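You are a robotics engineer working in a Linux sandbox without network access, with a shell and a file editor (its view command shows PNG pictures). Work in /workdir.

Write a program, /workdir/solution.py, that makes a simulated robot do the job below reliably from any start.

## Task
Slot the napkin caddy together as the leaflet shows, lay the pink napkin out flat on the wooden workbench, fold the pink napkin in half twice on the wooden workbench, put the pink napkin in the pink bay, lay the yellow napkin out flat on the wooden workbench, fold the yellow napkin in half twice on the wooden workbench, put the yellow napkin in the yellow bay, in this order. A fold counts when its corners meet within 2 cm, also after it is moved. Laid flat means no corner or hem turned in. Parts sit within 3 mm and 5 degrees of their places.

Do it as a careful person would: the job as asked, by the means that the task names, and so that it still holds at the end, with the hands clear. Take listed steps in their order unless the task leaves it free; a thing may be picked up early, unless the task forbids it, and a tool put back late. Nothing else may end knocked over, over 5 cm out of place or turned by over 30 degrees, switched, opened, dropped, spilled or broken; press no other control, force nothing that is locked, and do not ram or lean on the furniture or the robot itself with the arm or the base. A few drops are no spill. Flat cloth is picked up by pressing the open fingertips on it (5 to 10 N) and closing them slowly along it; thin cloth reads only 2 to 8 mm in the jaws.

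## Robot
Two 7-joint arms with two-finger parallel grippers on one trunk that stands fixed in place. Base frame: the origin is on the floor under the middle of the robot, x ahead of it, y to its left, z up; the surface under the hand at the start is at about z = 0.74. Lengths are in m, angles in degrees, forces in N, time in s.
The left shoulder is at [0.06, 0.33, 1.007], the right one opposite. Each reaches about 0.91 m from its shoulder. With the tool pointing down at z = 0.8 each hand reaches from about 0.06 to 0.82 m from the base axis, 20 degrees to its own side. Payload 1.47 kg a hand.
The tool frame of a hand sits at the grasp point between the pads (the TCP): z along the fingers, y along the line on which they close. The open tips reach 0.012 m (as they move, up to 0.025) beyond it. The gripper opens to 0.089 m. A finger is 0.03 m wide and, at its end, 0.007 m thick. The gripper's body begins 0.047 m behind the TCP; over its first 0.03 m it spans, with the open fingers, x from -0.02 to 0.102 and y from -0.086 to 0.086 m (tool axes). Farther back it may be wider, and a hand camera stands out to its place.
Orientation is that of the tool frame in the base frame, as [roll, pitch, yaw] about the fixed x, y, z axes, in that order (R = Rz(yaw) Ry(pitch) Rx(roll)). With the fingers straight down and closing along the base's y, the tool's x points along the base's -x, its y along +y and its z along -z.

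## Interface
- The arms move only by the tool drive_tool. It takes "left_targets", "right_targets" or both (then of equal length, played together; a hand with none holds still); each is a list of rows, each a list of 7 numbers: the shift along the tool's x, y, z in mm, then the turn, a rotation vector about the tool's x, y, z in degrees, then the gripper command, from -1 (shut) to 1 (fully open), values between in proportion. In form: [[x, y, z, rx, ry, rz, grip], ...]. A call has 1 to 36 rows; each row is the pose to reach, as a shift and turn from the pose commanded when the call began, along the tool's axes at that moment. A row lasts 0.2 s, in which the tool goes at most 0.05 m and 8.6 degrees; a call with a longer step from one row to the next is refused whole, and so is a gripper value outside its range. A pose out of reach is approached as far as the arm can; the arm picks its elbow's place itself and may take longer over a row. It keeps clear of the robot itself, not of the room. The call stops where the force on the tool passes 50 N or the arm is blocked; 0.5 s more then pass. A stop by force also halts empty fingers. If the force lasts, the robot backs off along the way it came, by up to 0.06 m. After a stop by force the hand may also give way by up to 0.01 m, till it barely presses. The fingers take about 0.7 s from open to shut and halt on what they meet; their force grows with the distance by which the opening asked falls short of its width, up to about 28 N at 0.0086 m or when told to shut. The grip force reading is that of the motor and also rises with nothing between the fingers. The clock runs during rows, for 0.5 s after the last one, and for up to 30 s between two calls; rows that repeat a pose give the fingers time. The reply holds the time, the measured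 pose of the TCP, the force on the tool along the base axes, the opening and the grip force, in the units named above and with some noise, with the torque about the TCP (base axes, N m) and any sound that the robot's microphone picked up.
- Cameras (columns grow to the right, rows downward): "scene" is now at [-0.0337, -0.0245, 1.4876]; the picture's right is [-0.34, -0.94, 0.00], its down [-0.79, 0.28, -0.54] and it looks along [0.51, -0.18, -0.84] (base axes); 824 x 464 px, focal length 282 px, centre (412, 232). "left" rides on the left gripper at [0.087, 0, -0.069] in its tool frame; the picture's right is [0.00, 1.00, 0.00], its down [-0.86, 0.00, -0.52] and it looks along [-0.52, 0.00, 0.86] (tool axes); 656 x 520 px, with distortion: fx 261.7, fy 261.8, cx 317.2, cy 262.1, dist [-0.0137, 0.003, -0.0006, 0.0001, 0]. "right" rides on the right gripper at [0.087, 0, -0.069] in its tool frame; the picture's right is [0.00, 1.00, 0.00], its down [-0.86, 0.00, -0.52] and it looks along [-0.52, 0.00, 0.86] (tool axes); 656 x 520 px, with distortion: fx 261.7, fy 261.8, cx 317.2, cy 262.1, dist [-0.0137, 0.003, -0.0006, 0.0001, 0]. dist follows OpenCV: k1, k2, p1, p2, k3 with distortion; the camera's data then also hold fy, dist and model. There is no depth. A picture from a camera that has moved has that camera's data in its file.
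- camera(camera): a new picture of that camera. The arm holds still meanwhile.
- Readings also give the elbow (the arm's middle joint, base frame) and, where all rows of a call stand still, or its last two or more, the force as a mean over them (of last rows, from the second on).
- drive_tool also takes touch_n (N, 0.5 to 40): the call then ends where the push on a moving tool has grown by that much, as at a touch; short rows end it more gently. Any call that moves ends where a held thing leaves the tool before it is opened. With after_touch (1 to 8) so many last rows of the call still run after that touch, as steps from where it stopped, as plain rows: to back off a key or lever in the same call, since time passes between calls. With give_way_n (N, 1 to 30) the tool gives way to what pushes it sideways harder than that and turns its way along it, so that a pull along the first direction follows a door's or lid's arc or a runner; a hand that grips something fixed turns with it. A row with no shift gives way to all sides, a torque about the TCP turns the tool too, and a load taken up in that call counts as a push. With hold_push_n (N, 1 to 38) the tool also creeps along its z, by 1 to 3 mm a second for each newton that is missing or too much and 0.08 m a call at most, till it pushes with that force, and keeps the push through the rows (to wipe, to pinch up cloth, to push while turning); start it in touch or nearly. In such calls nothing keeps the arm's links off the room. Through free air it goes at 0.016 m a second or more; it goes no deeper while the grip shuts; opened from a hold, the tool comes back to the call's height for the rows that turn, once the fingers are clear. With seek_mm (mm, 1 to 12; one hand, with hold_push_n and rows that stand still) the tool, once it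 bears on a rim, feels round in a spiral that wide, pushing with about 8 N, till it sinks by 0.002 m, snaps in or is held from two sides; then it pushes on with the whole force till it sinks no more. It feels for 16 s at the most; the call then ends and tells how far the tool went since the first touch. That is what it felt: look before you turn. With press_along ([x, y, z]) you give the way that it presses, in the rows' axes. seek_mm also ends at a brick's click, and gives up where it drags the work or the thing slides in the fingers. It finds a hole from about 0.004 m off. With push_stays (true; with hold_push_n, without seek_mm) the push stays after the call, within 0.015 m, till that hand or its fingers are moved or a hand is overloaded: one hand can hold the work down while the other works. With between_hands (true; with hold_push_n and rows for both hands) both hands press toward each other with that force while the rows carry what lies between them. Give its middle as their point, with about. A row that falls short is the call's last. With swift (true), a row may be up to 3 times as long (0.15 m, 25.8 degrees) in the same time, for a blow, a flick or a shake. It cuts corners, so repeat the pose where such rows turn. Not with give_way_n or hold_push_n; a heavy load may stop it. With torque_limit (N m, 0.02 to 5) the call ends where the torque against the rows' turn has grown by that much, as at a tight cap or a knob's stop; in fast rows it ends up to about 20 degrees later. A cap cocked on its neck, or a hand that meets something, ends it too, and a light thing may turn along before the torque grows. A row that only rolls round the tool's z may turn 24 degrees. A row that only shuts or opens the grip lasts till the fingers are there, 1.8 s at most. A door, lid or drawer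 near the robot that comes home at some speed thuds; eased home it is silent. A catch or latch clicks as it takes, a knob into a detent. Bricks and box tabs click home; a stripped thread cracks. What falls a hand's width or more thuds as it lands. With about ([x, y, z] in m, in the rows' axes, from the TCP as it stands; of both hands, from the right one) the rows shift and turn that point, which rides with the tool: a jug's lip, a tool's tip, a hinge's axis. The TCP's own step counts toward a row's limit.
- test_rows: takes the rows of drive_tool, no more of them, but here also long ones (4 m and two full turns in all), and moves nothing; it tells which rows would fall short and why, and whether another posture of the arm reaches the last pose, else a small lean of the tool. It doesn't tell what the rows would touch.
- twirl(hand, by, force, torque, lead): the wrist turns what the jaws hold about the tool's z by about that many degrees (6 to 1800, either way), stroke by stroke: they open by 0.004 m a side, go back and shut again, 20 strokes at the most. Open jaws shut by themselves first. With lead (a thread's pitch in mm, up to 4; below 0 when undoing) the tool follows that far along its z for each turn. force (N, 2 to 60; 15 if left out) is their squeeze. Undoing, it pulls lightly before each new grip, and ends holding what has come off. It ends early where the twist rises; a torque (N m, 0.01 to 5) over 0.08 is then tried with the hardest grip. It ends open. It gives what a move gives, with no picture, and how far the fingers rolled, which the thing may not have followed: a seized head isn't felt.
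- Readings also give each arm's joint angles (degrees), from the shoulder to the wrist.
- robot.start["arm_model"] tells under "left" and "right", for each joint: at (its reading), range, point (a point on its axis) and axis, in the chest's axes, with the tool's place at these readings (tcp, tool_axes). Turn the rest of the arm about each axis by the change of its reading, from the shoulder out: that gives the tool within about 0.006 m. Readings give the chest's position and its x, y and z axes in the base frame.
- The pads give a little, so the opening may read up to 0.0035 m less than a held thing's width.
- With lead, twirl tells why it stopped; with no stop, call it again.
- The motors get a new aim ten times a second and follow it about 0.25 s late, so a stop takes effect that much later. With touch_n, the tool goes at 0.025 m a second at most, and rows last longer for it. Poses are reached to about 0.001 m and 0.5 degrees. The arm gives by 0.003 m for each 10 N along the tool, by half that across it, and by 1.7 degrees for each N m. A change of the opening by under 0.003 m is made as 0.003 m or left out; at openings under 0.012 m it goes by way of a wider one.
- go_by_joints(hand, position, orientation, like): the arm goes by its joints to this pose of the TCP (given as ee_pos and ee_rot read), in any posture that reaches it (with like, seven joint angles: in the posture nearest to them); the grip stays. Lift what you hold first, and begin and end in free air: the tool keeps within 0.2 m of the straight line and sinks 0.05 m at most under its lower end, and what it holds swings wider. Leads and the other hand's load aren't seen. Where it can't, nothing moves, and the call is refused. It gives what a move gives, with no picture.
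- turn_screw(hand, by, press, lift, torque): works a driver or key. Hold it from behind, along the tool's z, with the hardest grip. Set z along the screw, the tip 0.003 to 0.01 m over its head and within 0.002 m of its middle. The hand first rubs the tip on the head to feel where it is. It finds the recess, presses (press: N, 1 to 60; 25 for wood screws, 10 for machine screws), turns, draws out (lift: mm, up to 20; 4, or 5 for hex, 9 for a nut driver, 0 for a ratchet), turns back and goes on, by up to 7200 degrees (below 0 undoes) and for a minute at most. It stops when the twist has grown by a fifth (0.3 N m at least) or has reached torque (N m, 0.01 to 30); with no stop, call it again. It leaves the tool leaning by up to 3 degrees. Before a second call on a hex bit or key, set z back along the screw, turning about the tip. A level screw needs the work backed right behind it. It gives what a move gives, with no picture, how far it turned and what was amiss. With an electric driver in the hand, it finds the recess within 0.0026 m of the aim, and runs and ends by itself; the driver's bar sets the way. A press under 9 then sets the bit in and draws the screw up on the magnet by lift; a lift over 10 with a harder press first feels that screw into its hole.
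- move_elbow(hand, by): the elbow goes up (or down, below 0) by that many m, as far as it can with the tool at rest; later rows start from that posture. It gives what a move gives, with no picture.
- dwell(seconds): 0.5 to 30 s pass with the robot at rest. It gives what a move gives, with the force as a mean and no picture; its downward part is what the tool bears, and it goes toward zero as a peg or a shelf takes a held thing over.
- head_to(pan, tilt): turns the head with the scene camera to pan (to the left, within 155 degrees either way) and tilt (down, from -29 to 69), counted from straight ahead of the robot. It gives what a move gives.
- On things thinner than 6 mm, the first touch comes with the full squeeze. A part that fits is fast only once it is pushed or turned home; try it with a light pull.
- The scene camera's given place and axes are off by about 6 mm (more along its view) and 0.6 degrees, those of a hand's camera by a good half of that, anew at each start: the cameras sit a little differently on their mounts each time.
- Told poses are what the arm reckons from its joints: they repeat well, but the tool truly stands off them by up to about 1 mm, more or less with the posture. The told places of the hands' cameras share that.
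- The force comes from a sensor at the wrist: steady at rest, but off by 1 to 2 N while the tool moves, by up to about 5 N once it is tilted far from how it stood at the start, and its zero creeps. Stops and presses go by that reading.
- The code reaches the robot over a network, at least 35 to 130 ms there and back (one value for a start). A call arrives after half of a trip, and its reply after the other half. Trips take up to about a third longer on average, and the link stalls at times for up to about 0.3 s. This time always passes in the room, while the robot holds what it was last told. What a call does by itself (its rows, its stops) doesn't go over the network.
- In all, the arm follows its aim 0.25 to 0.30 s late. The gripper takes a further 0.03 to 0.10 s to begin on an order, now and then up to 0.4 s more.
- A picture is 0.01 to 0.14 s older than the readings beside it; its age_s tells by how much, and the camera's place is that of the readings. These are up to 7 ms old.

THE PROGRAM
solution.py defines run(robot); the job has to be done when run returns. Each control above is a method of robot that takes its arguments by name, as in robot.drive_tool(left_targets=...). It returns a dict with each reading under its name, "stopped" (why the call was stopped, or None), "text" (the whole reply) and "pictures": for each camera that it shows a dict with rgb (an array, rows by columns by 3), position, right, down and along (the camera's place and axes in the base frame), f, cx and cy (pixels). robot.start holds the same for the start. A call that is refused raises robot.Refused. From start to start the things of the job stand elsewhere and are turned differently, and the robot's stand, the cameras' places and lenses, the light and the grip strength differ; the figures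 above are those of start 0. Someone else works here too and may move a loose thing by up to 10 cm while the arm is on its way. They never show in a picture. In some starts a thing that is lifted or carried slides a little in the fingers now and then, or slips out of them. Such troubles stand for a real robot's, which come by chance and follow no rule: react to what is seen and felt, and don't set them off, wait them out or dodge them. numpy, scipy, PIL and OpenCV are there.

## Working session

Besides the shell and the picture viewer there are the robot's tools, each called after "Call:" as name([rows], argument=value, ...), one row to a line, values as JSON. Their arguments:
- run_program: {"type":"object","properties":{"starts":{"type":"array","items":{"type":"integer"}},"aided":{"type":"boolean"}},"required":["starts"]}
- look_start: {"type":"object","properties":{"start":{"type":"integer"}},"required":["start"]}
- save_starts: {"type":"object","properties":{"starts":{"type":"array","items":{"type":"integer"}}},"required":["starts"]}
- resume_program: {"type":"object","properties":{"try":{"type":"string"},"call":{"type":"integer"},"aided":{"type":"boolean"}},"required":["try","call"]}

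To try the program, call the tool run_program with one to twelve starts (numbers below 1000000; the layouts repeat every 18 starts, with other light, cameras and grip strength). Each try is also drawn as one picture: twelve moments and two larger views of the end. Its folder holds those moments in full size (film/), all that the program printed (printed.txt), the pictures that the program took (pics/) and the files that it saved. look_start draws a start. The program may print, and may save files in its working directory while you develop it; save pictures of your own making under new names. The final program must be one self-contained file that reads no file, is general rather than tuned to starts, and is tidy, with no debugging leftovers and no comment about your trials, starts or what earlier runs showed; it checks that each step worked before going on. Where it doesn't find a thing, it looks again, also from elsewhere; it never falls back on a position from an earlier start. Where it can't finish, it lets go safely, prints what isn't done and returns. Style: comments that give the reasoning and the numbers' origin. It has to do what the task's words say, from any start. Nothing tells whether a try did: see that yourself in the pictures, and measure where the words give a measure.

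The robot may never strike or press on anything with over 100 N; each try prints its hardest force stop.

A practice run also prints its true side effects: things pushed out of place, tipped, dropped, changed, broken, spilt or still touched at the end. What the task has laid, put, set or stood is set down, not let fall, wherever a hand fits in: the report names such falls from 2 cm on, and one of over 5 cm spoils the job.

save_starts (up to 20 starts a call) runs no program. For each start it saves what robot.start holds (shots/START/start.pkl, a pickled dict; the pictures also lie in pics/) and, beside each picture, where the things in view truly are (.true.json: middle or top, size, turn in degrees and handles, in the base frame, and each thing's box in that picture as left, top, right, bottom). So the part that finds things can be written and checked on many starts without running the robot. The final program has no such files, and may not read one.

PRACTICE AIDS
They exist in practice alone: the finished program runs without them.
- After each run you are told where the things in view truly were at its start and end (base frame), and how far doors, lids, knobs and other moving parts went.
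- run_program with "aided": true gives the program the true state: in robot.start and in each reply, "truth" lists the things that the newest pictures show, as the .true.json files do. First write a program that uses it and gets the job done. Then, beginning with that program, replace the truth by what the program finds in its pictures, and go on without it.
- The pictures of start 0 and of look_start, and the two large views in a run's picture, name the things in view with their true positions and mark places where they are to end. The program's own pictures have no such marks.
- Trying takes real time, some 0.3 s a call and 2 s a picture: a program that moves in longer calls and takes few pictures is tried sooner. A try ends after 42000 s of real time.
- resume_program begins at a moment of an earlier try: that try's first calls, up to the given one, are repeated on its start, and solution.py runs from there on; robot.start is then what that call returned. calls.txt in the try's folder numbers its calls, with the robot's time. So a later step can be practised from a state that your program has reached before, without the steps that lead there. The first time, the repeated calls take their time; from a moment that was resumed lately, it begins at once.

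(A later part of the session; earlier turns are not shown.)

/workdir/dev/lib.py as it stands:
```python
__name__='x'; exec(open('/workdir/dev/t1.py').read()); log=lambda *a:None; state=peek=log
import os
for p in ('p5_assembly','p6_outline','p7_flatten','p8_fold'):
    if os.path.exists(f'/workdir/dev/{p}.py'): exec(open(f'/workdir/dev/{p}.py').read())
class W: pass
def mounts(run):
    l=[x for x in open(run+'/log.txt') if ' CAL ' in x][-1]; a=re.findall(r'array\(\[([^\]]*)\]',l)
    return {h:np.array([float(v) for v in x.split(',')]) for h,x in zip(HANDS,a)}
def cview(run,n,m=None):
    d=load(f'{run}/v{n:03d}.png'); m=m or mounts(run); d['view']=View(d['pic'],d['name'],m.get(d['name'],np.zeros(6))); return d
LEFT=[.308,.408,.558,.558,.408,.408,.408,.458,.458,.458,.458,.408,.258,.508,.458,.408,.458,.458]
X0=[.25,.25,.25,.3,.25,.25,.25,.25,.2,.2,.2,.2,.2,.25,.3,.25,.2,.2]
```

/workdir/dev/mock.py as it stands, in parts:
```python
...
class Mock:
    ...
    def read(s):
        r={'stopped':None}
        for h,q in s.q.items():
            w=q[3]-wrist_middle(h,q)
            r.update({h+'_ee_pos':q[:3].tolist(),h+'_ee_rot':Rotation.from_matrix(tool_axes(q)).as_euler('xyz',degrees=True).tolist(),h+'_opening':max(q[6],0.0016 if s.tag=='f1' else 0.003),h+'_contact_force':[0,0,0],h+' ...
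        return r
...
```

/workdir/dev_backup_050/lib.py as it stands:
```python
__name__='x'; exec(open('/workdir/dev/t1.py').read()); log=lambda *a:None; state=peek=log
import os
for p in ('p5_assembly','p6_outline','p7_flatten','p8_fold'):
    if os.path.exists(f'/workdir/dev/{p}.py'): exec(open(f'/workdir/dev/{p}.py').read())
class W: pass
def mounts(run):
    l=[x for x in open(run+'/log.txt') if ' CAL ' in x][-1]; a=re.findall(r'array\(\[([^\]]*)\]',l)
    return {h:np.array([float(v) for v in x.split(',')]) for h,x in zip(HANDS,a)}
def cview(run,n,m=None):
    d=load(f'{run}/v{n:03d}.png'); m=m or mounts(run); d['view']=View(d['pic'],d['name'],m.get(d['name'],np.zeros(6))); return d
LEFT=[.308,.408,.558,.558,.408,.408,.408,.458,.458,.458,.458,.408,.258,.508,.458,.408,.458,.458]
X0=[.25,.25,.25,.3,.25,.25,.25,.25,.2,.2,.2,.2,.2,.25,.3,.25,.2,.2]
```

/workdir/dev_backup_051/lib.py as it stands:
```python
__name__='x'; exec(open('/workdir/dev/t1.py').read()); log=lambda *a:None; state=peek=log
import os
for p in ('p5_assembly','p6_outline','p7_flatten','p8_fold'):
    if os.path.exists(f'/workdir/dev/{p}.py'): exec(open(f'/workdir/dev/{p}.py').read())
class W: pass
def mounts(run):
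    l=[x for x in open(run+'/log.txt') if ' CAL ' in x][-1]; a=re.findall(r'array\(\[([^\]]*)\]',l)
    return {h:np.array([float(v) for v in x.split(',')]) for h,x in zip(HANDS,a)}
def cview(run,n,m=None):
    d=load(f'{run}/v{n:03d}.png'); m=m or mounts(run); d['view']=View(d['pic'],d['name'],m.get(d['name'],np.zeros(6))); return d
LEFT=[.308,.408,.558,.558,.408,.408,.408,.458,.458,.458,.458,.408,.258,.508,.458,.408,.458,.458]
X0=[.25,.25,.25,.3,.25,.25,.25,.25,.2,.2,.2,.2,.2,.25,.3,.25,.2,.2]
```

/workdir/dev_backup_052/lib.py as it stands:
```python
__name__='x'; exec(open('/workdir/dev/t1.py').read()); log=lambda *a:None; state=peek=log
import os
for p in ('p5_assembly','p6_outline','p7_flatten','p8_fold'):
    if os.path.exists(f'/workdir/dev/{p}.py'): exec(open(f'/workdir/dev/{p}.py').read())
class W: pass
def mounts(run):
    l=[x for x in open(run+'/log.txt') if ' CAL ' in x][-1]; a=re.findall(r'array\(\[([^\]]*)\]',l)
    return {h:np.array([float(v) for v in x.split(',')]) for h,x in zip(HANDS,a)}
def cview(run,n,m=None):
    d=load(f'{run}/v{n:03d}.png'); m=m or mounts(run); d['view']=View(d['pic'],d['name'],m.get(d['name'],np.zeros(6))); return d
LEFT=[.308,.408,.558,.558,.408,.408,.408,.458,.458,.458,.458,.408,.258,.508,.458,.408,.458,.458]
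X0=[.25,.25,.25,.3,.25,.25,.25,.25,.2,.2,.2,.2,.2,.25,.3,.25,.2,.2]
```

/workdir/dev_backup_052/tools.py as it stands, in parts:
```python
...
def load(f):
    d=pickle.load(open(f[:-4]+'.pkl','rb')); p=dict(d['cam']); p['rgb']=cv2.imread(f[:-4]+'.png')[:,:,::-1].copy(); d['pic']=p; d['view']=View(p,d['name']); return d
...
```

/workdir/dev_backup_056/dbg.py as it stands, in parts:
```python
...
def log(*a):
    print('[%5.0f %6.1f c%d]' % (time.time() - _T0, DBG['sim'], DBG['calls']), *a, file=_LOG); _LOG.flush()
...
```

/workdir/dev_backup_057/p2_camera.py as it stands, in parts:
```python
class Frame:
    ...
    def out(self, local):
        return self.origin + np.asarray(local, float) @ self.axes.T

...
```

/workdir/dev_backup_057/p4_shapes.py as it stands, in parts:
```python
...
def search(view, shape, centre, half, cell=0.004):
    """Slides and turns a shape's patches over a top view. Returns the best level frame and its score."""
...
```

View /workdir/dev/v.png

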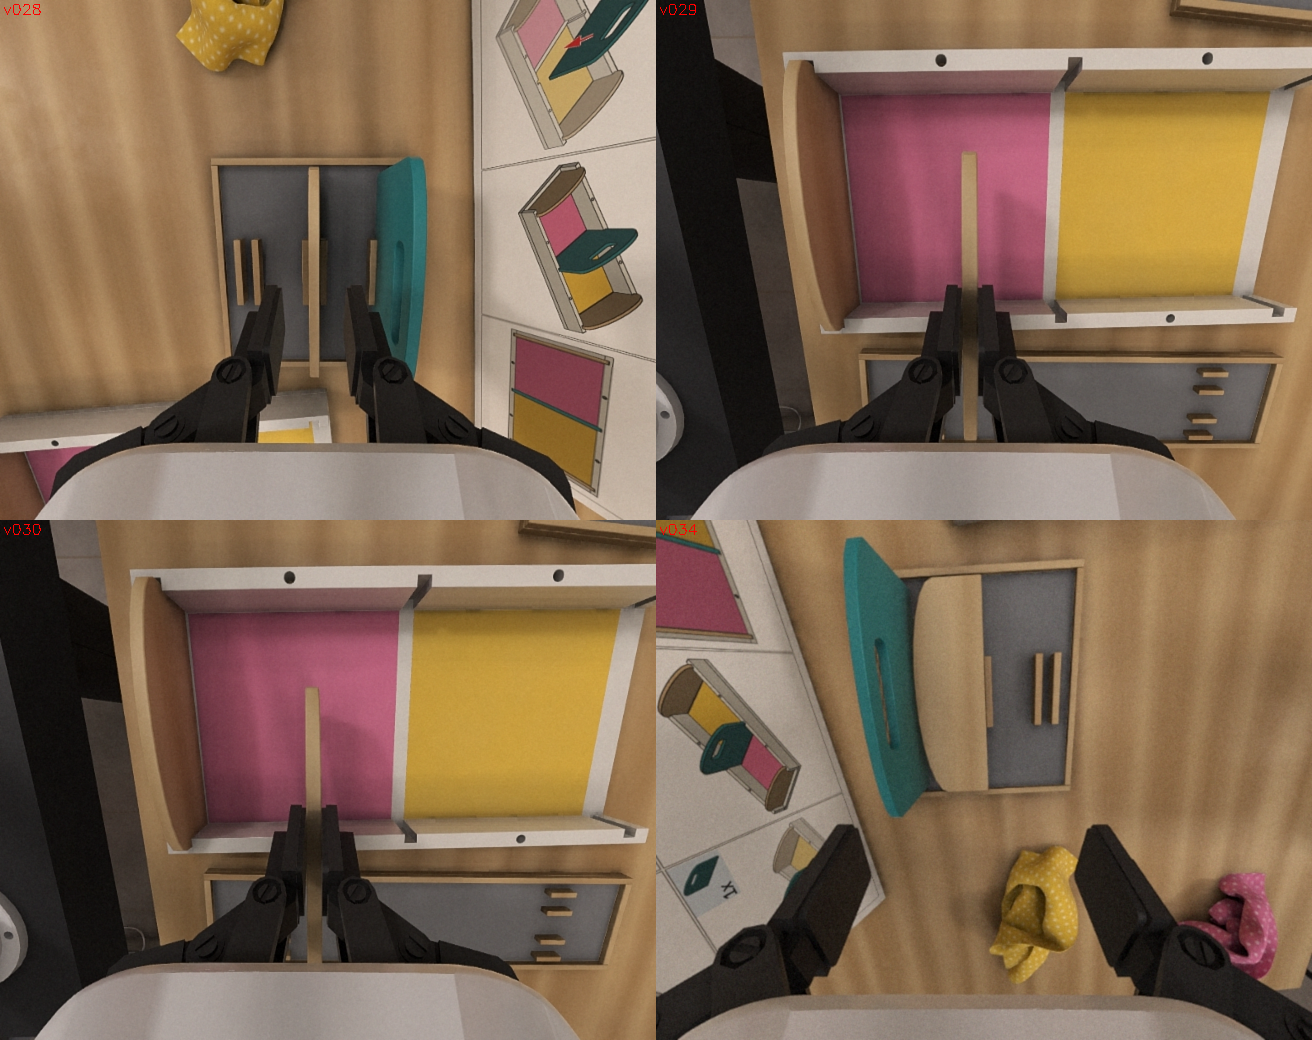

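```bash
cd /workdir; cat > dev/slips.py <<'E'
import pickle,re,glob,sys
for r in sys.argv[1:]:
    L=open('runs/%s/log.txt'%r).read().split('\n')
    i=[k for k,l in enumerate(L) if 'left the tool' in l][0]
    print('==',r); 
    g=[l for l in L[:i] if 'GRIP' in l]; print(g[-1] if g else None)
    for l in L[i-2:i+1]: print('  ',l[:130])
    pics=[re.search(r'pic (v\d+)',l).group(1) for l in L[i:] if 'pic v' in l][:3]
    pre=[re.search(r'pic (v\d+)',l).group(1) for l in L[:i] if 'pic v' in l][-1:]
    for p in pre+pics:
        d=pickle.load(open('runs/%s/%s.pkl'%(r,p),'rb'))
        print(' ',p,[(t['name'][6:],t['centre'],t['yaw'],t['tilt']) for t in d['truth'] or [] if t['name'] in('caddy side','caddy end board','caddy divider','caddy base') and (g[-1].split()[4] in t['name'] or 'base' in t['name'])])
    print('  ',[l[20:90] for l in L[i:] if re.search('GRIP|FAILED| top ',l)][:8])
E
python3 dev/slips.py 051_start101 051_start106 052_start110 052_start112 054_start124 054_start126 058_start161 058_start163 058_start166
```

```text
== 051_start101
[  248  123.6 c75] GRIP side right 180 0
   [  268  136.1 c80]    {'touch_n': 8} r[0.4665, -0.4898, 0.7829][180.0, 0.0, -0.2] F[-0.1, 0.6, -0.2] o0.0296 j7=-25 
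   [  273  137.4 c81]     r[0.4675, -0.4898, 0.7827][180.0, 0.0, -0.1] F[0.19, 0.37, 0.11] o0.0119 j7=-25 
   [  278  138.7 c82]     r[0.4671, -0.4899, 0.8027][180.0, 0.0, -0.2] F[0.4, 0.2, -0.1] o0.0000 j7=-24 stopped in row 2 (right hand)
  v018 []
  v019 []
  v020 []
  v021 []
   ['RIP side right 180 0', 'top -0.9000000000000119', 'GRIP end board right 180 0', 'GRIP end board right 180 0', 'top -1.100000000000101', 'GRIP end board left 0 0', 'GRIP end board left 0 0', 'top -0.200000000000089']
== 051_start106
[  240  119.4 c75] GRIP side right 0 0
   [  262  132.3 c81]     r[0.4597, -0.4197, 0.783][180.0, 0.0, 5.7] F[0.62, -0.22, 0.56] o0.0119 j7=-19 
   [  265  133.3 c82]     r[0.4593, -0.4197, 0.8033][-180.0, 0.1, 5.8] F[0.3, 0.0, -1.0] o0.0119 j7=-19 
   [  270  135.4 c83]     r[0.4461, -0.3317, 0.9303][179.7, 0.0, 3.2] F[0.5, -0.4, 0.3] o0.0000 j7=-4 stopped in row 9 (right hand): 
  v018 []
  v019 []
  v020 []
  v021 []
   ['RIP side right 0 0', 'top -0.6000000000000449', 'GRIP end board left 0 0', 'top -1.100000000000101', 'GRIP end board right 180 0', 'top -0.7000000000000339', 'GRIP divider left 0 0', 'top -1.1999999999999789']
== 052_start110
[  481  227.1 c139] GRIP end board right 180 20
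   [  513  241.4 c147]     r[0.6549, 0.0861, 0.8114][-180.0, -20.0, 84.3] F[-0.23, 0.33, 0.15] o0.0081 j7=-57 
   [  516  242.4 c148]     r[0.6548, 0.0864, 0.8312][-180.0, -20.0, 84.3] F[-0.3, 0.2, -0.5] o0.0081 j7=-56 
   [  522  244.3 c149]     r[0.6204, 0.0466, 0.9296][179.8, -20.1, 84.9] F[-0.4, 0.7, 0.4] o0.0000 j7=-58 stopped in row 6 (right han
  v028 []
  v029 []
  v030 []
  v031 []
   ['GRIP end board right 180 20', 'top -0.8000000000000229', 'GRIP divider left 0 10', 'top -0.7000000000000339', 'STATE seen area 0.213 open 0.21 top 0.815 d [70, 131, 152, 65, 197, 33', 'STATE seen area 0.245 open 0.25 top 0.805 d [83, 126, 133, 127, 63, 20', 'STATE seen area 0.373 open 0.37 top 0.77 d [107, 207, 65, 177, 112, 27', 'STATE seen area 0.360 open 0.35 top 0.772 d [138, 161, 214, 191, 39, 2']
== 052_start112
[  387  190.8 c110] GRIP end board left 0 0
   [  421  208.1 c118]     l[0.5906, -0.0398, 0.8115][-179.9, -0.2, -84.7] F[0.12, 0.07, -0.32] o0.0081 j7=-49 
   [  425  209.2 c119]     l[0.5901, -0.0394, 0.831][-179.9, -0.1, -84.7] F[-0.3, 0.5, -0.9] o0.0084 j7=-49 
   [  427  209.9 c120]     l[0.5905, -0.0396, 0.8387][-179.8, -0.2, -84.7] F[-0.4, 0.2, -0.3] o0.0000 j7=-49 stopped in row 1 (left h
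  v023 []
  v024 []
  v025 []
  v026 []
   ['GRIP end board left 0 0', 'top -1.100000000000101', 'GRIP end board right 180 0', 'top -0.6000000000000449', 'GRIP divider right 180 20', 'top -0.9000000000000119', 'STATE seen area 0.299 open 0.31 top 0.785 d [68, 195, 172, 93, 255, 24', 'STATE seen area 0.283 open 0.28 top 0.8 d [88, 111, 101, 106, 84, 184]']
== 054_start124
[  396  185.1 c116] GRIP end board left 0 0
   [  410  193.0 c121]     l[0.5411, -0.0227, 0.8115][179.9, 0.0, -79.9] F[0.72, -0.22, 0.17] o0.0080 j7=-40 
   [  413  194.0 c122]     l[0.541, -0.0231, 0.8317][179.9, 0.0, -79.8] F[0.7, -0.4, -0.4] o0.0080 j7=-40 
   [  417  195.8 c123]     l[0.509, -0.0496, 0.9299][-179.9, 0.1, -81.7] F[0.8, -0.1, -0.1] o0.0000 j7=-38 stopped in row 6 (left han
  v023 []
  v024 []
  v025 []
  v026 []
   ['GRIP end board left 0 0', 'top -0.8000000000000229', 'GRIP end board right 180 0', 'top -0.200000000000089', 'GRIP divider left 0 0', 'top -0.7000000000000339', 'STATE seen area 0.305 open 0.3 top 0.777 d [69, 181, 193, 104, 244, 71', 'STATE seen area 0.299 open 0.28 top 0.803 d [72, 98, 146, 95, 92, 167]']
== 054_start126
[  138   87.4 c49] GRIP side right 0 0
   [  160  101.1 c55]     r[0.4713, -0.5465, 0.7826][-179.9, 0.1, 2.2] F[-0.26, -0.12, 0.54] o0.0120 j7=-30 
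   [  163  102.2 c56]     r[0.4708, -0.5465, 0.803][-179.9, 0.1, 2.2] F[-0.1, -0.1, -0.8] o0.0120 j7=-30 
   [  167  104.2 c57]     r[0.4715, -0.5225, 0.9297][179.9, -0.1, 2.0] F[-0.2, -0.1, -0.1] o0.0000 j7=-27 stopped in row 6 (right han
  v015 []
  v016 []
  v017 []
  v018 []
   ['RIP side right 180 0', 'op -0.6000000000000449', 'RIP side right 0 0', 'top -0.7000000000000339', 'GRIP end board right 180 0', 'top -0.7000000000000339', 'GRIP end board right 180 0', 'top -0.8000000000000229']
== 058_start161
[  143   73.8 c49] GRIP side right 0 0
   [  167   86.4 c55]     r[0.4138, -0.4051, 0.7831][-179.9, 0.1, 4.3] F[0.02, -0.08, 0.41] o0.0120 j7=-17 
   [  170   87.4 c56]     r[0.4144, -0.4051, 0.8032][-179.8, 0.1, 4.3] F[0.2, 0.0, -0.7] o0.0120 j7=-16 
   [  179   90.1 c57]     r[0.4203, -0.2213, 0.9296][179.9, 0.0, 0.7] F[0.1, 0.2, 0.3] o0.0000 j7=12 stopped in row 12 (right hand): 
  v015 []
  v016 []
  v017 []
  v018 []
   ['RIP side right 180 0', 'op -0.40000000000006697', 'FAILED a side was not found']
== 058_start163
[  290  132.2 c83] GRIP side right 180 0
   [  312  145.8 c89]     r[0.4873, -0.4913, 0.7832][179.9, 0.0, -4.0] F[0.05, -0.44, -0.21] o0.0120 j7=-17 
   [  315  146.8 c90]     r[0.487, -0.4913, 0.8032][179.9, 0.0, -4.0] F[0.0, -0.5, -1.5] o0.0120 j7=-17 
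   [  325  150.6 c91]     r[0.4734, -0.3419, 0.8304][-179.9, -0.1, 0.0] F[0.27, -0.28, -0.6] o0.0000 j7=-1 stopped in row 17 (right h
  v018 []
  v019 []
  v020 []
  v021 []
   ['FAILED a side was not found']
== 058_start166
[  269  127.5 c77] GRIP side right 0 0
   [  291  140.8 c83]     r[0.5012, -0.4391, 0.7833][-179.9, -0.3, -7.2] F[0.33, 0.34, 0.0] o0.0121 j7=-8 
   [  295  142.0 c84]     r[0.5006, -0.4394, 0.8031][-179.9, -0.3, -7.2] F[0.3, 0.5, -1.1] o0.0121 j7=-8 
   [  305  145.9 c85]     r[0.5399, -0.2029, 0.8479][-179.9, -0.1, -1.9] F[0.5, 0.4, -0.1] o0.0000 j7=19 stopped in row 17 (right han
  v018 []
  v019 []
  v020 []
  v021 []
   ['FAILED a side was not found']
```

```bash
cd /workdir; sed -i "s/if t\['name'\] in('caddy side','caddy end board','caddy divider','caddy base') and (g\[-1\].split()\[4\] in t\['name'\] or 'base' in t\['name'\])/if g[-1].split('GRIP ')[1].split()[0] in t['name'] or t['name'] in ('napkin caddy','caddy base')/; s/\[:3\]$/[:2]/" dev/slips.py; sed -i "/GRIP|FAILED/d; s/L\[i-2:i+1\]/L[i:i+1]/" dev/slips.py; python3 dev/slips.py 051_start101 051_start106 052_start110 052_start112 054_start124 054_start126 058_start161 058_start163 058_start166; python3 -c "
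import pickle
d=pickle.load(open('/workdir/runs/058_start161/v015.pkl','rb'))
for t in d['truth']: print(t)"
```

```text
== 051_start101
[  248  123.6 c75] GRIP side right 180 0
   [  278  138.7 c82]     r[0.4671, -0.4899, 0.8027][180.0, 0.0, -0.2] F[0.4, 0.2, -0.1] o0.0000 j7=-24 stopped in row 2 (right hand)
  v018 [('side', [0.468, -0.49, 0.762], -90.0, 0), ('side', [0.395, -0.199, 0.764], 93.0, 0), (' caddy', [0.399, -0.286, 0.756], 93.0, 0)]
  v019 [('side', [0.467, -0.49, 0.762], -90.0, 0), ('side', [0.395, -0.199, 0.764], 93.0, 0), (' caddy', [0.399, -0.286, 0.756], 93.0, 0)]
  v020 [('side', [0.467, -0.49, 0.762], -90.0, 0), ('side', [0.395, -0.199, 0.764], 93.0, 0), (' caddy', [0.399, -0.286, 0.756], 93.0, 0)]
== 051_start106
[  240  119.4 c75] GRIP side right 0 0
   [  270  135.4 c83]     r[0.4461, -0.3317, 0.9303][179.7, 0.0, 3.2] F[0.5, -0.4, 0.3] o0.0000 j7=-4 stopped in row 9 (right hand): 
  v018 [('side', [0.423, -0.327, 0.764], -90.0, 0), ('side', [0.459, -0.419, 0.762], 96.0, 0), (' caddy', [0.423, -0.24, 0.756], -90.0, 0)]
  v019 [('side', [0.423, -0.327, 0.764], -90.0, 0), ('side', [0.455, -0.384, 0.756], 95.0, 0), (' caddy', [0.423, -0.24, 0.756], -90.0, 0)]
  v020 [('side', [0.423, -0.327, 0.764], -90.0, 0), ('side', [0.455, -0.384, 0.756], 95.0, 0), (' caddy', [0.423, -0.24, 0.756], -90.0, 0)]
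== 052_start110
[  481  227.1 c139] GRIP end board right 180 20
   [  522  244.3 c149]     r[0.6204, 0.0466, 0.9296][179.8, -20.1, 84.9] F[-0.4, 0.7, 0.4] o0.0000 j7=-58 stopped in row 6 (right han
  v028 [('end board', [0.308, -0.142, 0.778], -90.0, 0), ('end board', [0.655, 0.085, 0.776], -96.0, 0), (' caddy', [0.474, -0.141, 0.756], -90.0, 0)]
  v029 [('end board', [0.308, -0.142, 0.778], -90.0, 0), ('end board', [0.655, 0.084, 0.776], -96.0, 0), (' caddy', [0.474, -0.141, 0.756], -90.0, 0)]
  v030 [('end board', [0.308, -0.142, 0.778], -90.0, 0), ('end board', [0.655, 0.084, 0.776], -96.0, 0), (' caddy', [0.474, -0.141, 0.756], -90.0, 0)]
== 052_start112
[  387  190.8 c110] GRIP end board left 0 0
   [  427  209.9 c120]     l[0.5905, -0.0396, 0.8387][-179.8, -0.2, -84.7] F[-0.4, 0.2, -0.3] o0.0000 j7=-49 stopped in row 1 (left h
  v023 [('end board', [0.591, -0.038, 0.776], -85.0, 0), ('end board', [0.651, -0.032, 0.776], -85.0, 0), (' caddy', [0.538, -0.255, 0.756], -92.0, 0)]
  v024 [('end board', [0.591, -0.037, 0.776], -85.0, 0), ('end board', [0.651, -0.032, 0.776], -85.0, 0), (' caddy', [0.538, -0.255, 0.756], -92.0, 0)]
  v025 [('end board', [0.591, -0.037, 0.776], -85.0, 0), ('end board', [0.651, -0.032, 0.776], -85.0, 0), (' caddy', [0.538, -0.255, 0.756], -92.0, 0)]
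== 054_start124
[  396  185.1 c116] GRIP end board left 0 0
   [  417  195.8 c123]     l[0.509, -0.0496, 0.9299][-179.9, 0.1, -81.7] F[0.8, -0.1, -0.1] o0.0000 j7=-38 stopped in row 6 (left han
  v023 [('end board', [0.541, -0.022, 0.776], -80.0, 0), ('end board', [0.6, -0.012, 0.776], -80.0, 0), (' caddy', [0.423, -0.24, 0.756], -90.0, 0)]
  v024 [('end board', [0.541, -0.022, 0.776], -80.0, 0), ('end board', [0.6, -0.012, 0.776], -80.0, 0), (' caddy', [0.423, -0.24, 0.756], -90.0, 0)]
  v025 [('end board', [0.541, -0.022, 0.776], -80.0, 0), ('end board', [0.6, -0.012, 0.776], -80.0, 0), (' caddy', [0.423, -0.24, 0.756], -90.0, 0)]
== 054_start126
[  138   87.4 c49] GRIP side right 0 0
   [  167  104.2 c57]     r[0.4715, -0.5225, 0.9297][179.9, -0.1, 2.0] F[-0.2, -0.1, -0.1] o0.0000 j7=-27 stopped in row 6 (right han
  v015 [('side', [0.473, -0.596, 0.762], -88.0, 0), ('side', [0.471, -0.546, 0.762], 92.0, 0), (' caddy', [0.473, -0.39, 0.756], -90.0, 0)]
  v016 [('side', [0.473, -0.596, 0.762], -88.0, 0), ('side', [0.471, -0.546, 0.762], 92.0, 0), (' caddy', [0.473, -0.39, 0.756], -90.0, 0)]
  v017 [('side', [0.473, -0.596, 0.762], -88.0, 0), ('side', [0.471, -0.546, 0.762], 92.0, 0), (' caddy', [0.473, -0.39, 0.756], -90.0, 0)]
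== 058_start161
[  143   73.8 c49] GRIP side right 0 0
   [  179   90.1 c57]     r[0.4203, -0.2213, 0.9296][179.9, 0.0, 0.7] F[0.1, 0.2, 0.3] o0.0000 j7=12 stopped in row 12 (right hand): 
  v015 [('side', [0.419, -0.454, 0.762], -86.0, 0), ('side', [0.415, -0.404, 0.762], 94.0, 0), (' caddy', [0.423, -0.24, 0.756], -90.0, 0)]
  v016 [('side', [0.419, -0.454, 0.762], -86.0, 0), ('side', [0.42, -0.269, 0.764], 92.0, 0), (' caddy', [0.423, -0.24, 0.756], -90.0, 0)]
  v017 [('side', [0.419, -0.454, 0.762], -86.0, 0), ('side', [0.42, -0.269, 0.764], 92.0, 0), (' caddy', [0.423, -0.24, 0.756], -90.0, 0)]
== 058_start163
[  290  132.2 c83] GRIP side right 180 0
   [  325  150.6 c91]     r[0.4734, -0.3419, 0.8304][-179.9, -0.1, 0.0] F[0.27, -0.28, -0.6] o0.0000 j7=-1 stopped in row 17 (right h
  v018 [('side', [0.487, -0.492, 0.762], -94.0, 0), ('side', [0.473, -0.203, 0.764], 90.0, 0), (' caddy', [0.473, -0.29, 0.756], -90.0, 0)]
  v019 [('side', [0.472, -0.342, 0.764], -90.0, 0), ('side', [0.473, -0.203, 0.764], 90.0, 0), (' caddy', [0.473, -0.29, 0.756], -90.0, 0)]
  v020 [('side', [0.472, -0.342, 0.764], -90.0, 0), ('side', [0.473, -0.203, 0.764], 90.0, 0), (' caddy', [0.473, -0.29, 0.756], -90.0, 0)]
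== 058_start166
[  269  127.5 c77] GRIP side right 0 0
   [  305  145.9 c85]     r[0.5399, -0.2029, 0.8479][-179.9, -0.1, -1.9] F[0.5, 0.4, -0.1] o0.0000 j7=19 stopped in row 17 (right han
  v018 [('side', [0.536, -0.342, 0.764], -92.0, 0), ('side', [0.502, -0.439, 0.762], 83.0, 0), (' caddy', [0.538, -0.255, 0.756], -92.0, 0)]
  v019 [('side', [0.536, -0.342, 0.764], -92.0, 0), ('side', [0.545, -0.2, 0.764], 87.0, 0), (' caddy', [0.538, -0.255, 0.756], -92.0, 0)]
  v020 [('side', [0.536, -0.342, 0.764], -92.0, 0), ('side', [0.545, -0.2, 0.764], 87.0, 0), (' caddy', [0.538, -0.255, 0.756], -92.0, 0)]
{'name': 'caddy side', 'centre': [0.419, -0.454, 0.762], 'size': [0.012, 0.362, 0.032], 'yaw': -86.0, 'tilt': 0, 'foot_top_z': [0.746, 0.778]}
{'name': 'caddy side', 'centre': [0.415, -0.404, 0.762], 'size': [0.012, 0.362, 0.032], 'yaw': 94.0, 'tilt': 0, 'foot_top_z': [0.746, 0.778]}
{'name': 'caddy end board', 'centre': [0.547, 0.009, 0.776], 'size': [0.175, 0.008, 0.06], 'yaw': -90.0, 'tilt': 0, 'foot_top_z': [0.746, 0.806]}
{'name': 'caddy end board', 'centre': [0.607, 0.009, 0.776], 'size': [0.175, 0.008, 0.06], 'yaw': -90.0, 'tilt': 0, 'foot_top_z': [0.746, 0.806]}
{'name': 'caddy divider', 'centre': [0.667, 0.009, 0.796], 'size': [0.175, 0.008, 0.1], 'yaw': -90.0, 'tilt': 0, 'foot_top_z': [0.746, 0.846]}
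{'name': 'pink napkin', 'centre': [0.35, 0.296, 0.756], 'corners': [[0.425, 0.206, 0.742], [0.384, 0.396, 0.741], [0.314, 0.345, 0.758], [0.31, 0.245, 0.752]], 'top_z': 0.789, 'own_corners': [[0.349, 0.317, 0.741], [0.338, 0.249, 0.741], [0.425, 0.206, 0.742], [0.384, 0.396, 0.741]], 'lies_open': 0.29}
{'name': 'wooden workbench', 'top': [0.598, -0.31, 0.74], 'size': [1.52, 0.78], 'yaw': -90.0}
{'name': 'pink bay', 'top': [0.339, -0.24, 0.748], 'size': [0.16, 0.156], 'yaw': -90.0}
{'name': 'yellow napkin', 'centre': [0.605, 0.267, 0.752], 'corners': [[0.682, 0.284, 0.741], [0.584, 0.37, 0.745], [0.525, 0.181, 0.769], [0.615, 0.16, 0.752]], 'top_z': 0.777, 'own_corners': [[0.632, 0.382, 0.758], [0.611, 0.313, 0.741], [0.525, 0.181, 0.769], [0.682, 0.284, 0.741]], 'lies_open': 0.3}
{'name': 'yellow bay', 'top': [0.506, -0.24, 0.748], 'size': [0.16, 0.156], 'yaw': -90.0}
{'name': 'narrow tray', 'centre': [0.417, -0.429, 0.747], 'size': [0.1, 0.39, 0.014], 'yaw': -86.0, 'tilt': 0, 'foot_top_z': [0.74, 0.754]}
{'name': 'napkin caddy', 'centre': [0.423, -0.24, 0.756], 'size': [0.186, 0.362, 0.032], 'yaw': -90.0, 'tilt': 0, 'foot_top_z': [0.74, 0.772]}
```

```bash
cd /workdir; python3 - <<'E'
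import glob,re
import numpy as np
n=0
for f in sorted(glob.glob('runs/0*/log.txt')):
    L=open(f).read().split('\n')
    if not any('GRIP' in l for l in L): continue
    n+=1
    g=None; out=[]
    for l in L:
        if 'GRIP' in l: g=l.split('GRIP ')[1]; out.append('|'+g.split()[0][:3]+g.split()[-1])
        m=re.search(r'\] held \[([^\]]*)\] \[([^\]]*)\] (\d+)',l)
        if m:
            a=np.array(m.group(1).split(),float); b=np.array(m.group(2).split(),float)
            if np.abs(a).max()>1.8 or np.abs(b).max()>1 or int(m.group(3))<=30: out.append('H%s%s n%s'%(a.round(1).tolist(),b.round(1).tolist(),m.group(3)))
        m=re.search(r'\] down \[([^\]]*)\]',l)
        if m:
            a=np.array(m.group(1).split(),float)
            if abs(a[2])>1.5: out.append('D%.1f'%a[2])
        if '] caught' in l: out.append('c')
        if '] back' in l: out.append('B'+l.split()[-1][:4])
        if 'left the tool' in l and g and not any('top' in x for x in out[-1:]) and len(out)<40 and 'STATE' not in ''.join(L[:L.index(l)]): out.append('SLIP')
    s=' '.join(out)
    if re.search('H|D|B|SLIP',s): print(f[5:-8],s.replace('c c','cc').replace('c c','cc'))
print(n)
E
```

```text
011_start21 |sid0 H[-0.3, 2.5, -0.4][0.0, 0.4, -0.7] n124 |sid0 H[-0.1, -2.7, -0.1][0.0, -0.4, -0.7] n112 |end0 H[0.1, 0.1, 0.0][0.0, -0.0, -1.3] n42 D38.9 D39.7 D39.8 D39.6
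011_start32 |sid0 D21.2 D21.5 D20.4 D20.5
013_start29 |sid0 |sid0 |end0 H[-1.3, 5.4, 0.0][0.0, -0.0, 4.6] n19 D25.5 |end0 |end0 |div10
013_start32 |sid0 |sid0 |end0 D14.8 |end0 |end0 |end0 |end0 |end0
015_start36 |sid0 |sid0 |end0 |end0 D1.7 |div10
015_start38 |sid0 D21.6 D21.8 |sid0 |sid0 D21.4 D21.6 |sid0 D21.1 c D21.8 |sid0 D21.6 D21.8 |sid0 |end0 |end20 |div10 cc
015_start39 |sid0 D21.4 |sid0 |end0 |end30 H[0.2, -2.6, 0.0][0.0, 0.0, -0.3] n48 c |div30 SLIP
015_start41 |sid0 |sid0 D21.3 |end0 c |end0 |div0
015_start43 |sid0 |sid0 |end0 H[0.8, 0.4, 0.0][-0.0, 0.0, -0.7] n27 c |end10
015_start47 |sid0 |sid0 D21.9 D22.2 |sid0 |end0 D29.0 H[-0.0, -1.4, -0.0][-0.0, -0.0, 1.6] n32 D32.4 |end0 |end0 D29.0 D27.6 |end0 D30.0 D29.7 |end0 D29.7 D28.9 |end0 D30.2 D29.7
015_start49 |sid0 |sid0 D21.6 |end0 |end10 |div10
015_start51 |sid0 |sid0 D21.6 D21.4 |sid0 D21.9 D21.1 |sid0 H[0.4, 1.0, -2.7][0.0, -0.0, 0.1] n121 D21.4 D21.8 |sid0 D21.5 |end0 |end0 D4.7 |div10
051_start101 |sid0 |sid0 SLIP |sid0 |end0 H[-0.6, 0.0, -0.0][-0.0, 0.0, 0.0] n27 D7.1 H[-0.5, -0.1, -0.0][0.0, -0.0, 0.2] n28 D6.7 |end0 |end0 H[0.3, 2.4, 0.0][-0.0, -0.0, 1.6] n30 D6.9 D6.3 |end0 |div10
051_start102 |sid0 c |sid0 c |end0 |end0 D4.3 |div0 D5.7
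051_start104 |sid0 |sid0 |end0 |end20 D5.2 |div30 D3.6
051_start106 |sid0 H[-0.2, -0.6, -3.8][-0.0, 0.3, -0.1] n128 |sid0 SLIP |sid0 H[2.6, 0.8, -5.9][0.0, -0.3, 0.1] n127 |end0 D3.3 |end0 |div0
051_start91 |sid0 |sid0 |end0 |end0 D24.7 D14.7 |end0 |div10
051_start93 |sid0 |sid0 |end0 |end30 H[-0.0, -2.5, -0.0][-0.0, 0.0, -0.2] n50 |div30
051_start95 |sid0 |sid0 |end0 |end0 D3.7 |div0
052_start108 |sid0 |sid0 c |end0 |end0 |div10 D8.1 D7.7
052_start110 |sid0 |sid0 c |end0 D2.7 |end20 SLIP |end20 |div10
052_start112 |sid0 |sid0 c |end0 SLIP |end0 D2.4 |end0 |div20
052_start113 |sid0 c |sid0 |end0 |end0 |div0 ccccc D3.3
052_start115 |sid0 H[0.1, 0.2, -3.2][0.0, 0.0, -0.0] n127 |sid0 |end0 D2.5 |end10 D2.4 |div30
052_start116 |sid0 H[-0.1, -1.9, 0.4][-0.0, 0.3, -0.1] n126 |sid0 |end0 |end0 c |div0
052_start119 |sid0 c |sid0 ccc |end0 c |end0 D12.2 H[0.1, 0.2, -0.0][0.0, 0.0, -0.2] n24 D13.8 |end0 |div10
054_start121 |sid0 |sid0 c |end0 |end10 |div10 ccc D2.5
054_start122 |sid0 cc |sid0 c |end0 |end20 |div40 H[2.2, 0.2, 0.0][-0.0, -0.0, -0.2] n86
054_start124 |sid0 H[0.3, 1.8, 0.2][0.0, 0.0, -0.2] n116 |sid0 c |end0 SLIP |end0 |end0 |div0 ccccccccc D3.0
054_start126 |sid0 SLIP |sid0 |sid0 ccc |end0 |end0 |div10
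054_start129 |sid0 |sid0 c |end0 |end30 H[0.1, -3.7, 0.0][-0.0, -0.0, -0.4] n39 |div30
056_start134 |sid0 |sid0 |end0 c |end0 D3.5 |div0 D30.4 D20.8 B9.76 |div0
056_start141 |sid0 H[0.2, -1.8, 0.1][0.0, 0.2, 0.0] n121 |sid0 |end0 |end0 D6.4 |div10
056_start142 |sid0 |sid0 |end0 c |end0 |div0 D29.4 D13.4 B11.5 |div0 cc
058_start156 |sid0 c |sid0 c |end0 H[-0.2, 0.5, 0.0][0.0, -0.0, -1.2] n36 cccccccc H[-0.1, -1.1, 0.0][0.0, 0.0, 1.2] n51 |end0 H[-0.3, 0.0, 0.0][-0.0, -0.0, -1.3] n39 ccccccc |div0
058_start158 |sid0 cccc D2.9 |sid0 |end0 |end20 |div40 cccc D3.6
058_start161 |sid0 SLIP |sid0
058_start163 |sid0 c |sid0 SLIP
058_start164 |sid0 |sid0 cc |end0 |end20 H[-4.2, 0.0, -0.0][-0.0, 0.0, -1.5] n24 cccccccc H[0.2, -1.0, 0.0][0.0, -0.0, 0.4] n18 cccccccc B15.8 B15.6 B15.4 B31.4 B31.1
058_start165 |sid0 |sid0 ccc |end0 |end30 H[-0.3, -3.9, 0.0][0.0, -0.0, 0.0] n50 cc |div30
058_start166 |sid0 |sid0 SLIP
70
```

```bash
cd /workdir; python3 dev/h8.py 'runs/058_start*' 2>&1 | cut -c1-200; grep -h "LIPS\|lipcrash" runs/058_start*/log.txt | cut -d']' -f2- | head -70
```

```text
Traceback (most recent call last):
  File "/workdir/dev/h8.py", line 37, in <module>
    E=[e for r in sorted(sum((glob.glob(a) for a in sys.argv[1:]),[])) for e in events(r)]
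                                                                                ~~~~~~^^^
  File "/workdir/dev/h8.py", line 16, in events
    if '] LIP' in l: cur['lips'].append([round(1e4*x) for x in eval(re.search(r'LIP (\[[^\]]*\])',l)[1])])
                                                                    ~~~~~~~~~~~~~~~~~~~~~~~~~~~~~~~~^^^
TypeError: 'NoneType' object is not subscriptable
 LIPS pink 42 [0, 0, 0, 0] [25, 8, 0, 0]
 LIPS pink 45 [11, 11, 0, 19] [6, 6, 6, 16]
 LIPS pink 49 [9, 10, 0, 14] [5, 8, 6, 9]
 LIPS yellow 74 [9, 10, 0, 1] [3, 3, 0, 0]
 LIPS yellow 78 [10, 12, 0, 1] [7, 7, 1, 1]
 LIPS yellow 81 [11, 12, 0, 0] [4, 9, -2, 0]
 LIPS yellow 84 [10, 9, 0, 0] [7, 8, 0, 0]
 LIPS yellow 90 [1, 14, 0, 5] [6, 7, 1, -3]
 LIPS yellow 93 [16, 11, 16, 0] [9, 5, 1, 2]
 LIPS yellow 97 [13, 11, 9, 0] [-14, 8, 3, 0]
 LIPS yellow 100 [12, 13, 0, 0] [9, 8, 6, 0]
 LIPS yellow 103 [7, 11, 0, 0] [6, 6, 5, -1]
 LIPS yellow 106 [11, 9, 3, 0] [9, 5, 1, 1]
 LIPS yellow 109 [12, 11, 3, 0] [8, 7, -1, 1]
 LIPS pink 42 [12, 0, 14, 0] [9, 5, 10, 0]
 LIPS pink 45 [0, 11, 0, 0] [2, 8, -2, -1]
 LIPS pink 48 [12, 11, 5, 0] [7, 8, 3, 0]
 LIPS pink 51 [9, 8, 4, 0] [8, 6, 1, 0]
 LIPS yellow 75 [12, 9, 0, 2] [7, 7, 0, 1]
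 LIPS yellow 78 [9, 7, 0, 1] [9, 4, -1, 1]
 LIPS yellow 81 [11, 11, 0, 0] [8, 12, 0, 0]
 LIPS yellow 84 [10, 6, 0, 0] [7, 7, -1, 0]
 LIPS pink 43 [8, 10, 7, 0] [8, 10, 0, 0]
 LIPS pink 47 [3, 6, 5, 0] [7, 0, 0, 0]
 LIPS pink 51 [11, 7, 2, 7] [7, 11, 0, 7]
 LIPS pink 54 [13, 5, 0, 5] [11, 4, 0, 0]
 LIPS pink 57 [11, 9, 5, 5] [5, 13, 4, 3]
 LIPS pink 60 [11, 5, 1, 5] [7, 7, 2, 1]
 LIPS yellow 84 [13, 10, 11, 10] [7, 5, 10, 2]
 LIPS yellow 87 [11, 10, 9, 6] [7, 9, 6, -1]
 LIPS pink 41 [12, 11, 0, 5] [5, 6, 0, -3]
 LIPS pink 44 [10, 10, 0, 6] [9, 8, -2, 1]
 LIPS yellow 69 [10, 3, 0, 0] [5, 2, 1, -1]
 LIPS yellow 72 [11, 11, 0, 0] [3, 3, 1, -2]
 LIPS yellow 75 [6, 9, 0, 0] [0, 10, -2, -1]
 LIPS yellow 78 [11, 0, 0, 0] [8, 7, 1, -2]
 LIPS yellow 81 [13, 12, 0, 5] [13, 11, -2, 1]
 LIPS yellow 84 [10, 10, 0, 3] [8, 9, -2, 0]
 LIPS pink 65 [1, 8, 0, 5] [-2, 4, 0, 6]
 LIPS pink 68 [13, 12, 5, 5] [7, 5, 0, 1]
 LIPS pink 71 [9, 5, 5, 8] [7, 6, 0, 3]
 LIPS yellow 94 [14, 9, 0, 13] [6, -2, -1, 7]
 LIPS yellow 98 [10, 5, 0, 10] [4, -2, 0, 5]
 LIPS yellow 101 [12, 1, 0, 0] [7, 3, -1, 1]
 LIPS yellow 104 [11, 15, 0, 12] [2, 8, 0, 9]
 LIPS yellow 107 [11, 5, 0, 7] [7, 0, 0, 5]
 LIPS pink 42 [14, 12, 4, 1] [9, 7, 2, 4]
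 LIPS pink 46 [2, 7, 4, 0] [5, 5, 1, 1]
 LIPS pink 50 [12, 12, 8, 0] [6, 6, 0, 6]
 LIPS pink 53 [9, 7, 5, 0] [9, 4, 0, 5]
 LIPS yellow 81 [0, 2, 5, 0] [0, 6, 0, 3]
 LIPS yellow 84 [1, 6, 0, 3] [8, 11, 4, 6]
 LIPS yellow 87 [7, 11, 12, 7] [-2, 6, 13, 10]
 LIPS yellow 90 [2, 11, 0, 0] [2, 8, 3, 8]
 LIPS yellow 93 [13, 11, 11, 1] [0, 4, 13, 10]
 LIPS yellow 96 [7, 5, 5, 1] [3, 1, 7, 8]
 LIPS yellow 108 [13, 0, 2, 1] [10, -1, 1, 1]
 LIPS yellow 112 [13, 14, 0, 3] [9, 12, 5, 1]
 LIPS yellow 115 [8, 8, 1, 3] [8, 7, 0, 0]
 LIPS yellow 126 [0, 1, 0, 12] [0, 0, 2, 11]
 LIPS yellow 130 [2, 0, 0, 0] [-1, 3, 3, 3]
 LIPS yellow 133 [12, 14, 13, 10] [10, 6, 12, 12]
 LIPS yellow 137 [9, 15, 8, 8] [7, 9, 8, 7]
 LIPS pink 45 [1, 18, 0, 1] [-1, 19, 0, 3]
 LIPS pink 48 [12, 14, 0, 7] [11, 9, -1, 7]
 LIPS pink 52 [11, 9, 0, 6] [6, 7, 0, 6]
 LIPS pink 55 [12, 15, 0, 0] [11, 14, -2, 2]
 LIPS pink 59 [8, 5, 0, 0] [8, 3, -2, 1]
 LIPS yellow 102 [13, 11, 0, 7] [11, 11, 2, 0]
 LIPS yellow 105 [9, 9, 0, 4] [7, 10, 1, 0]
```

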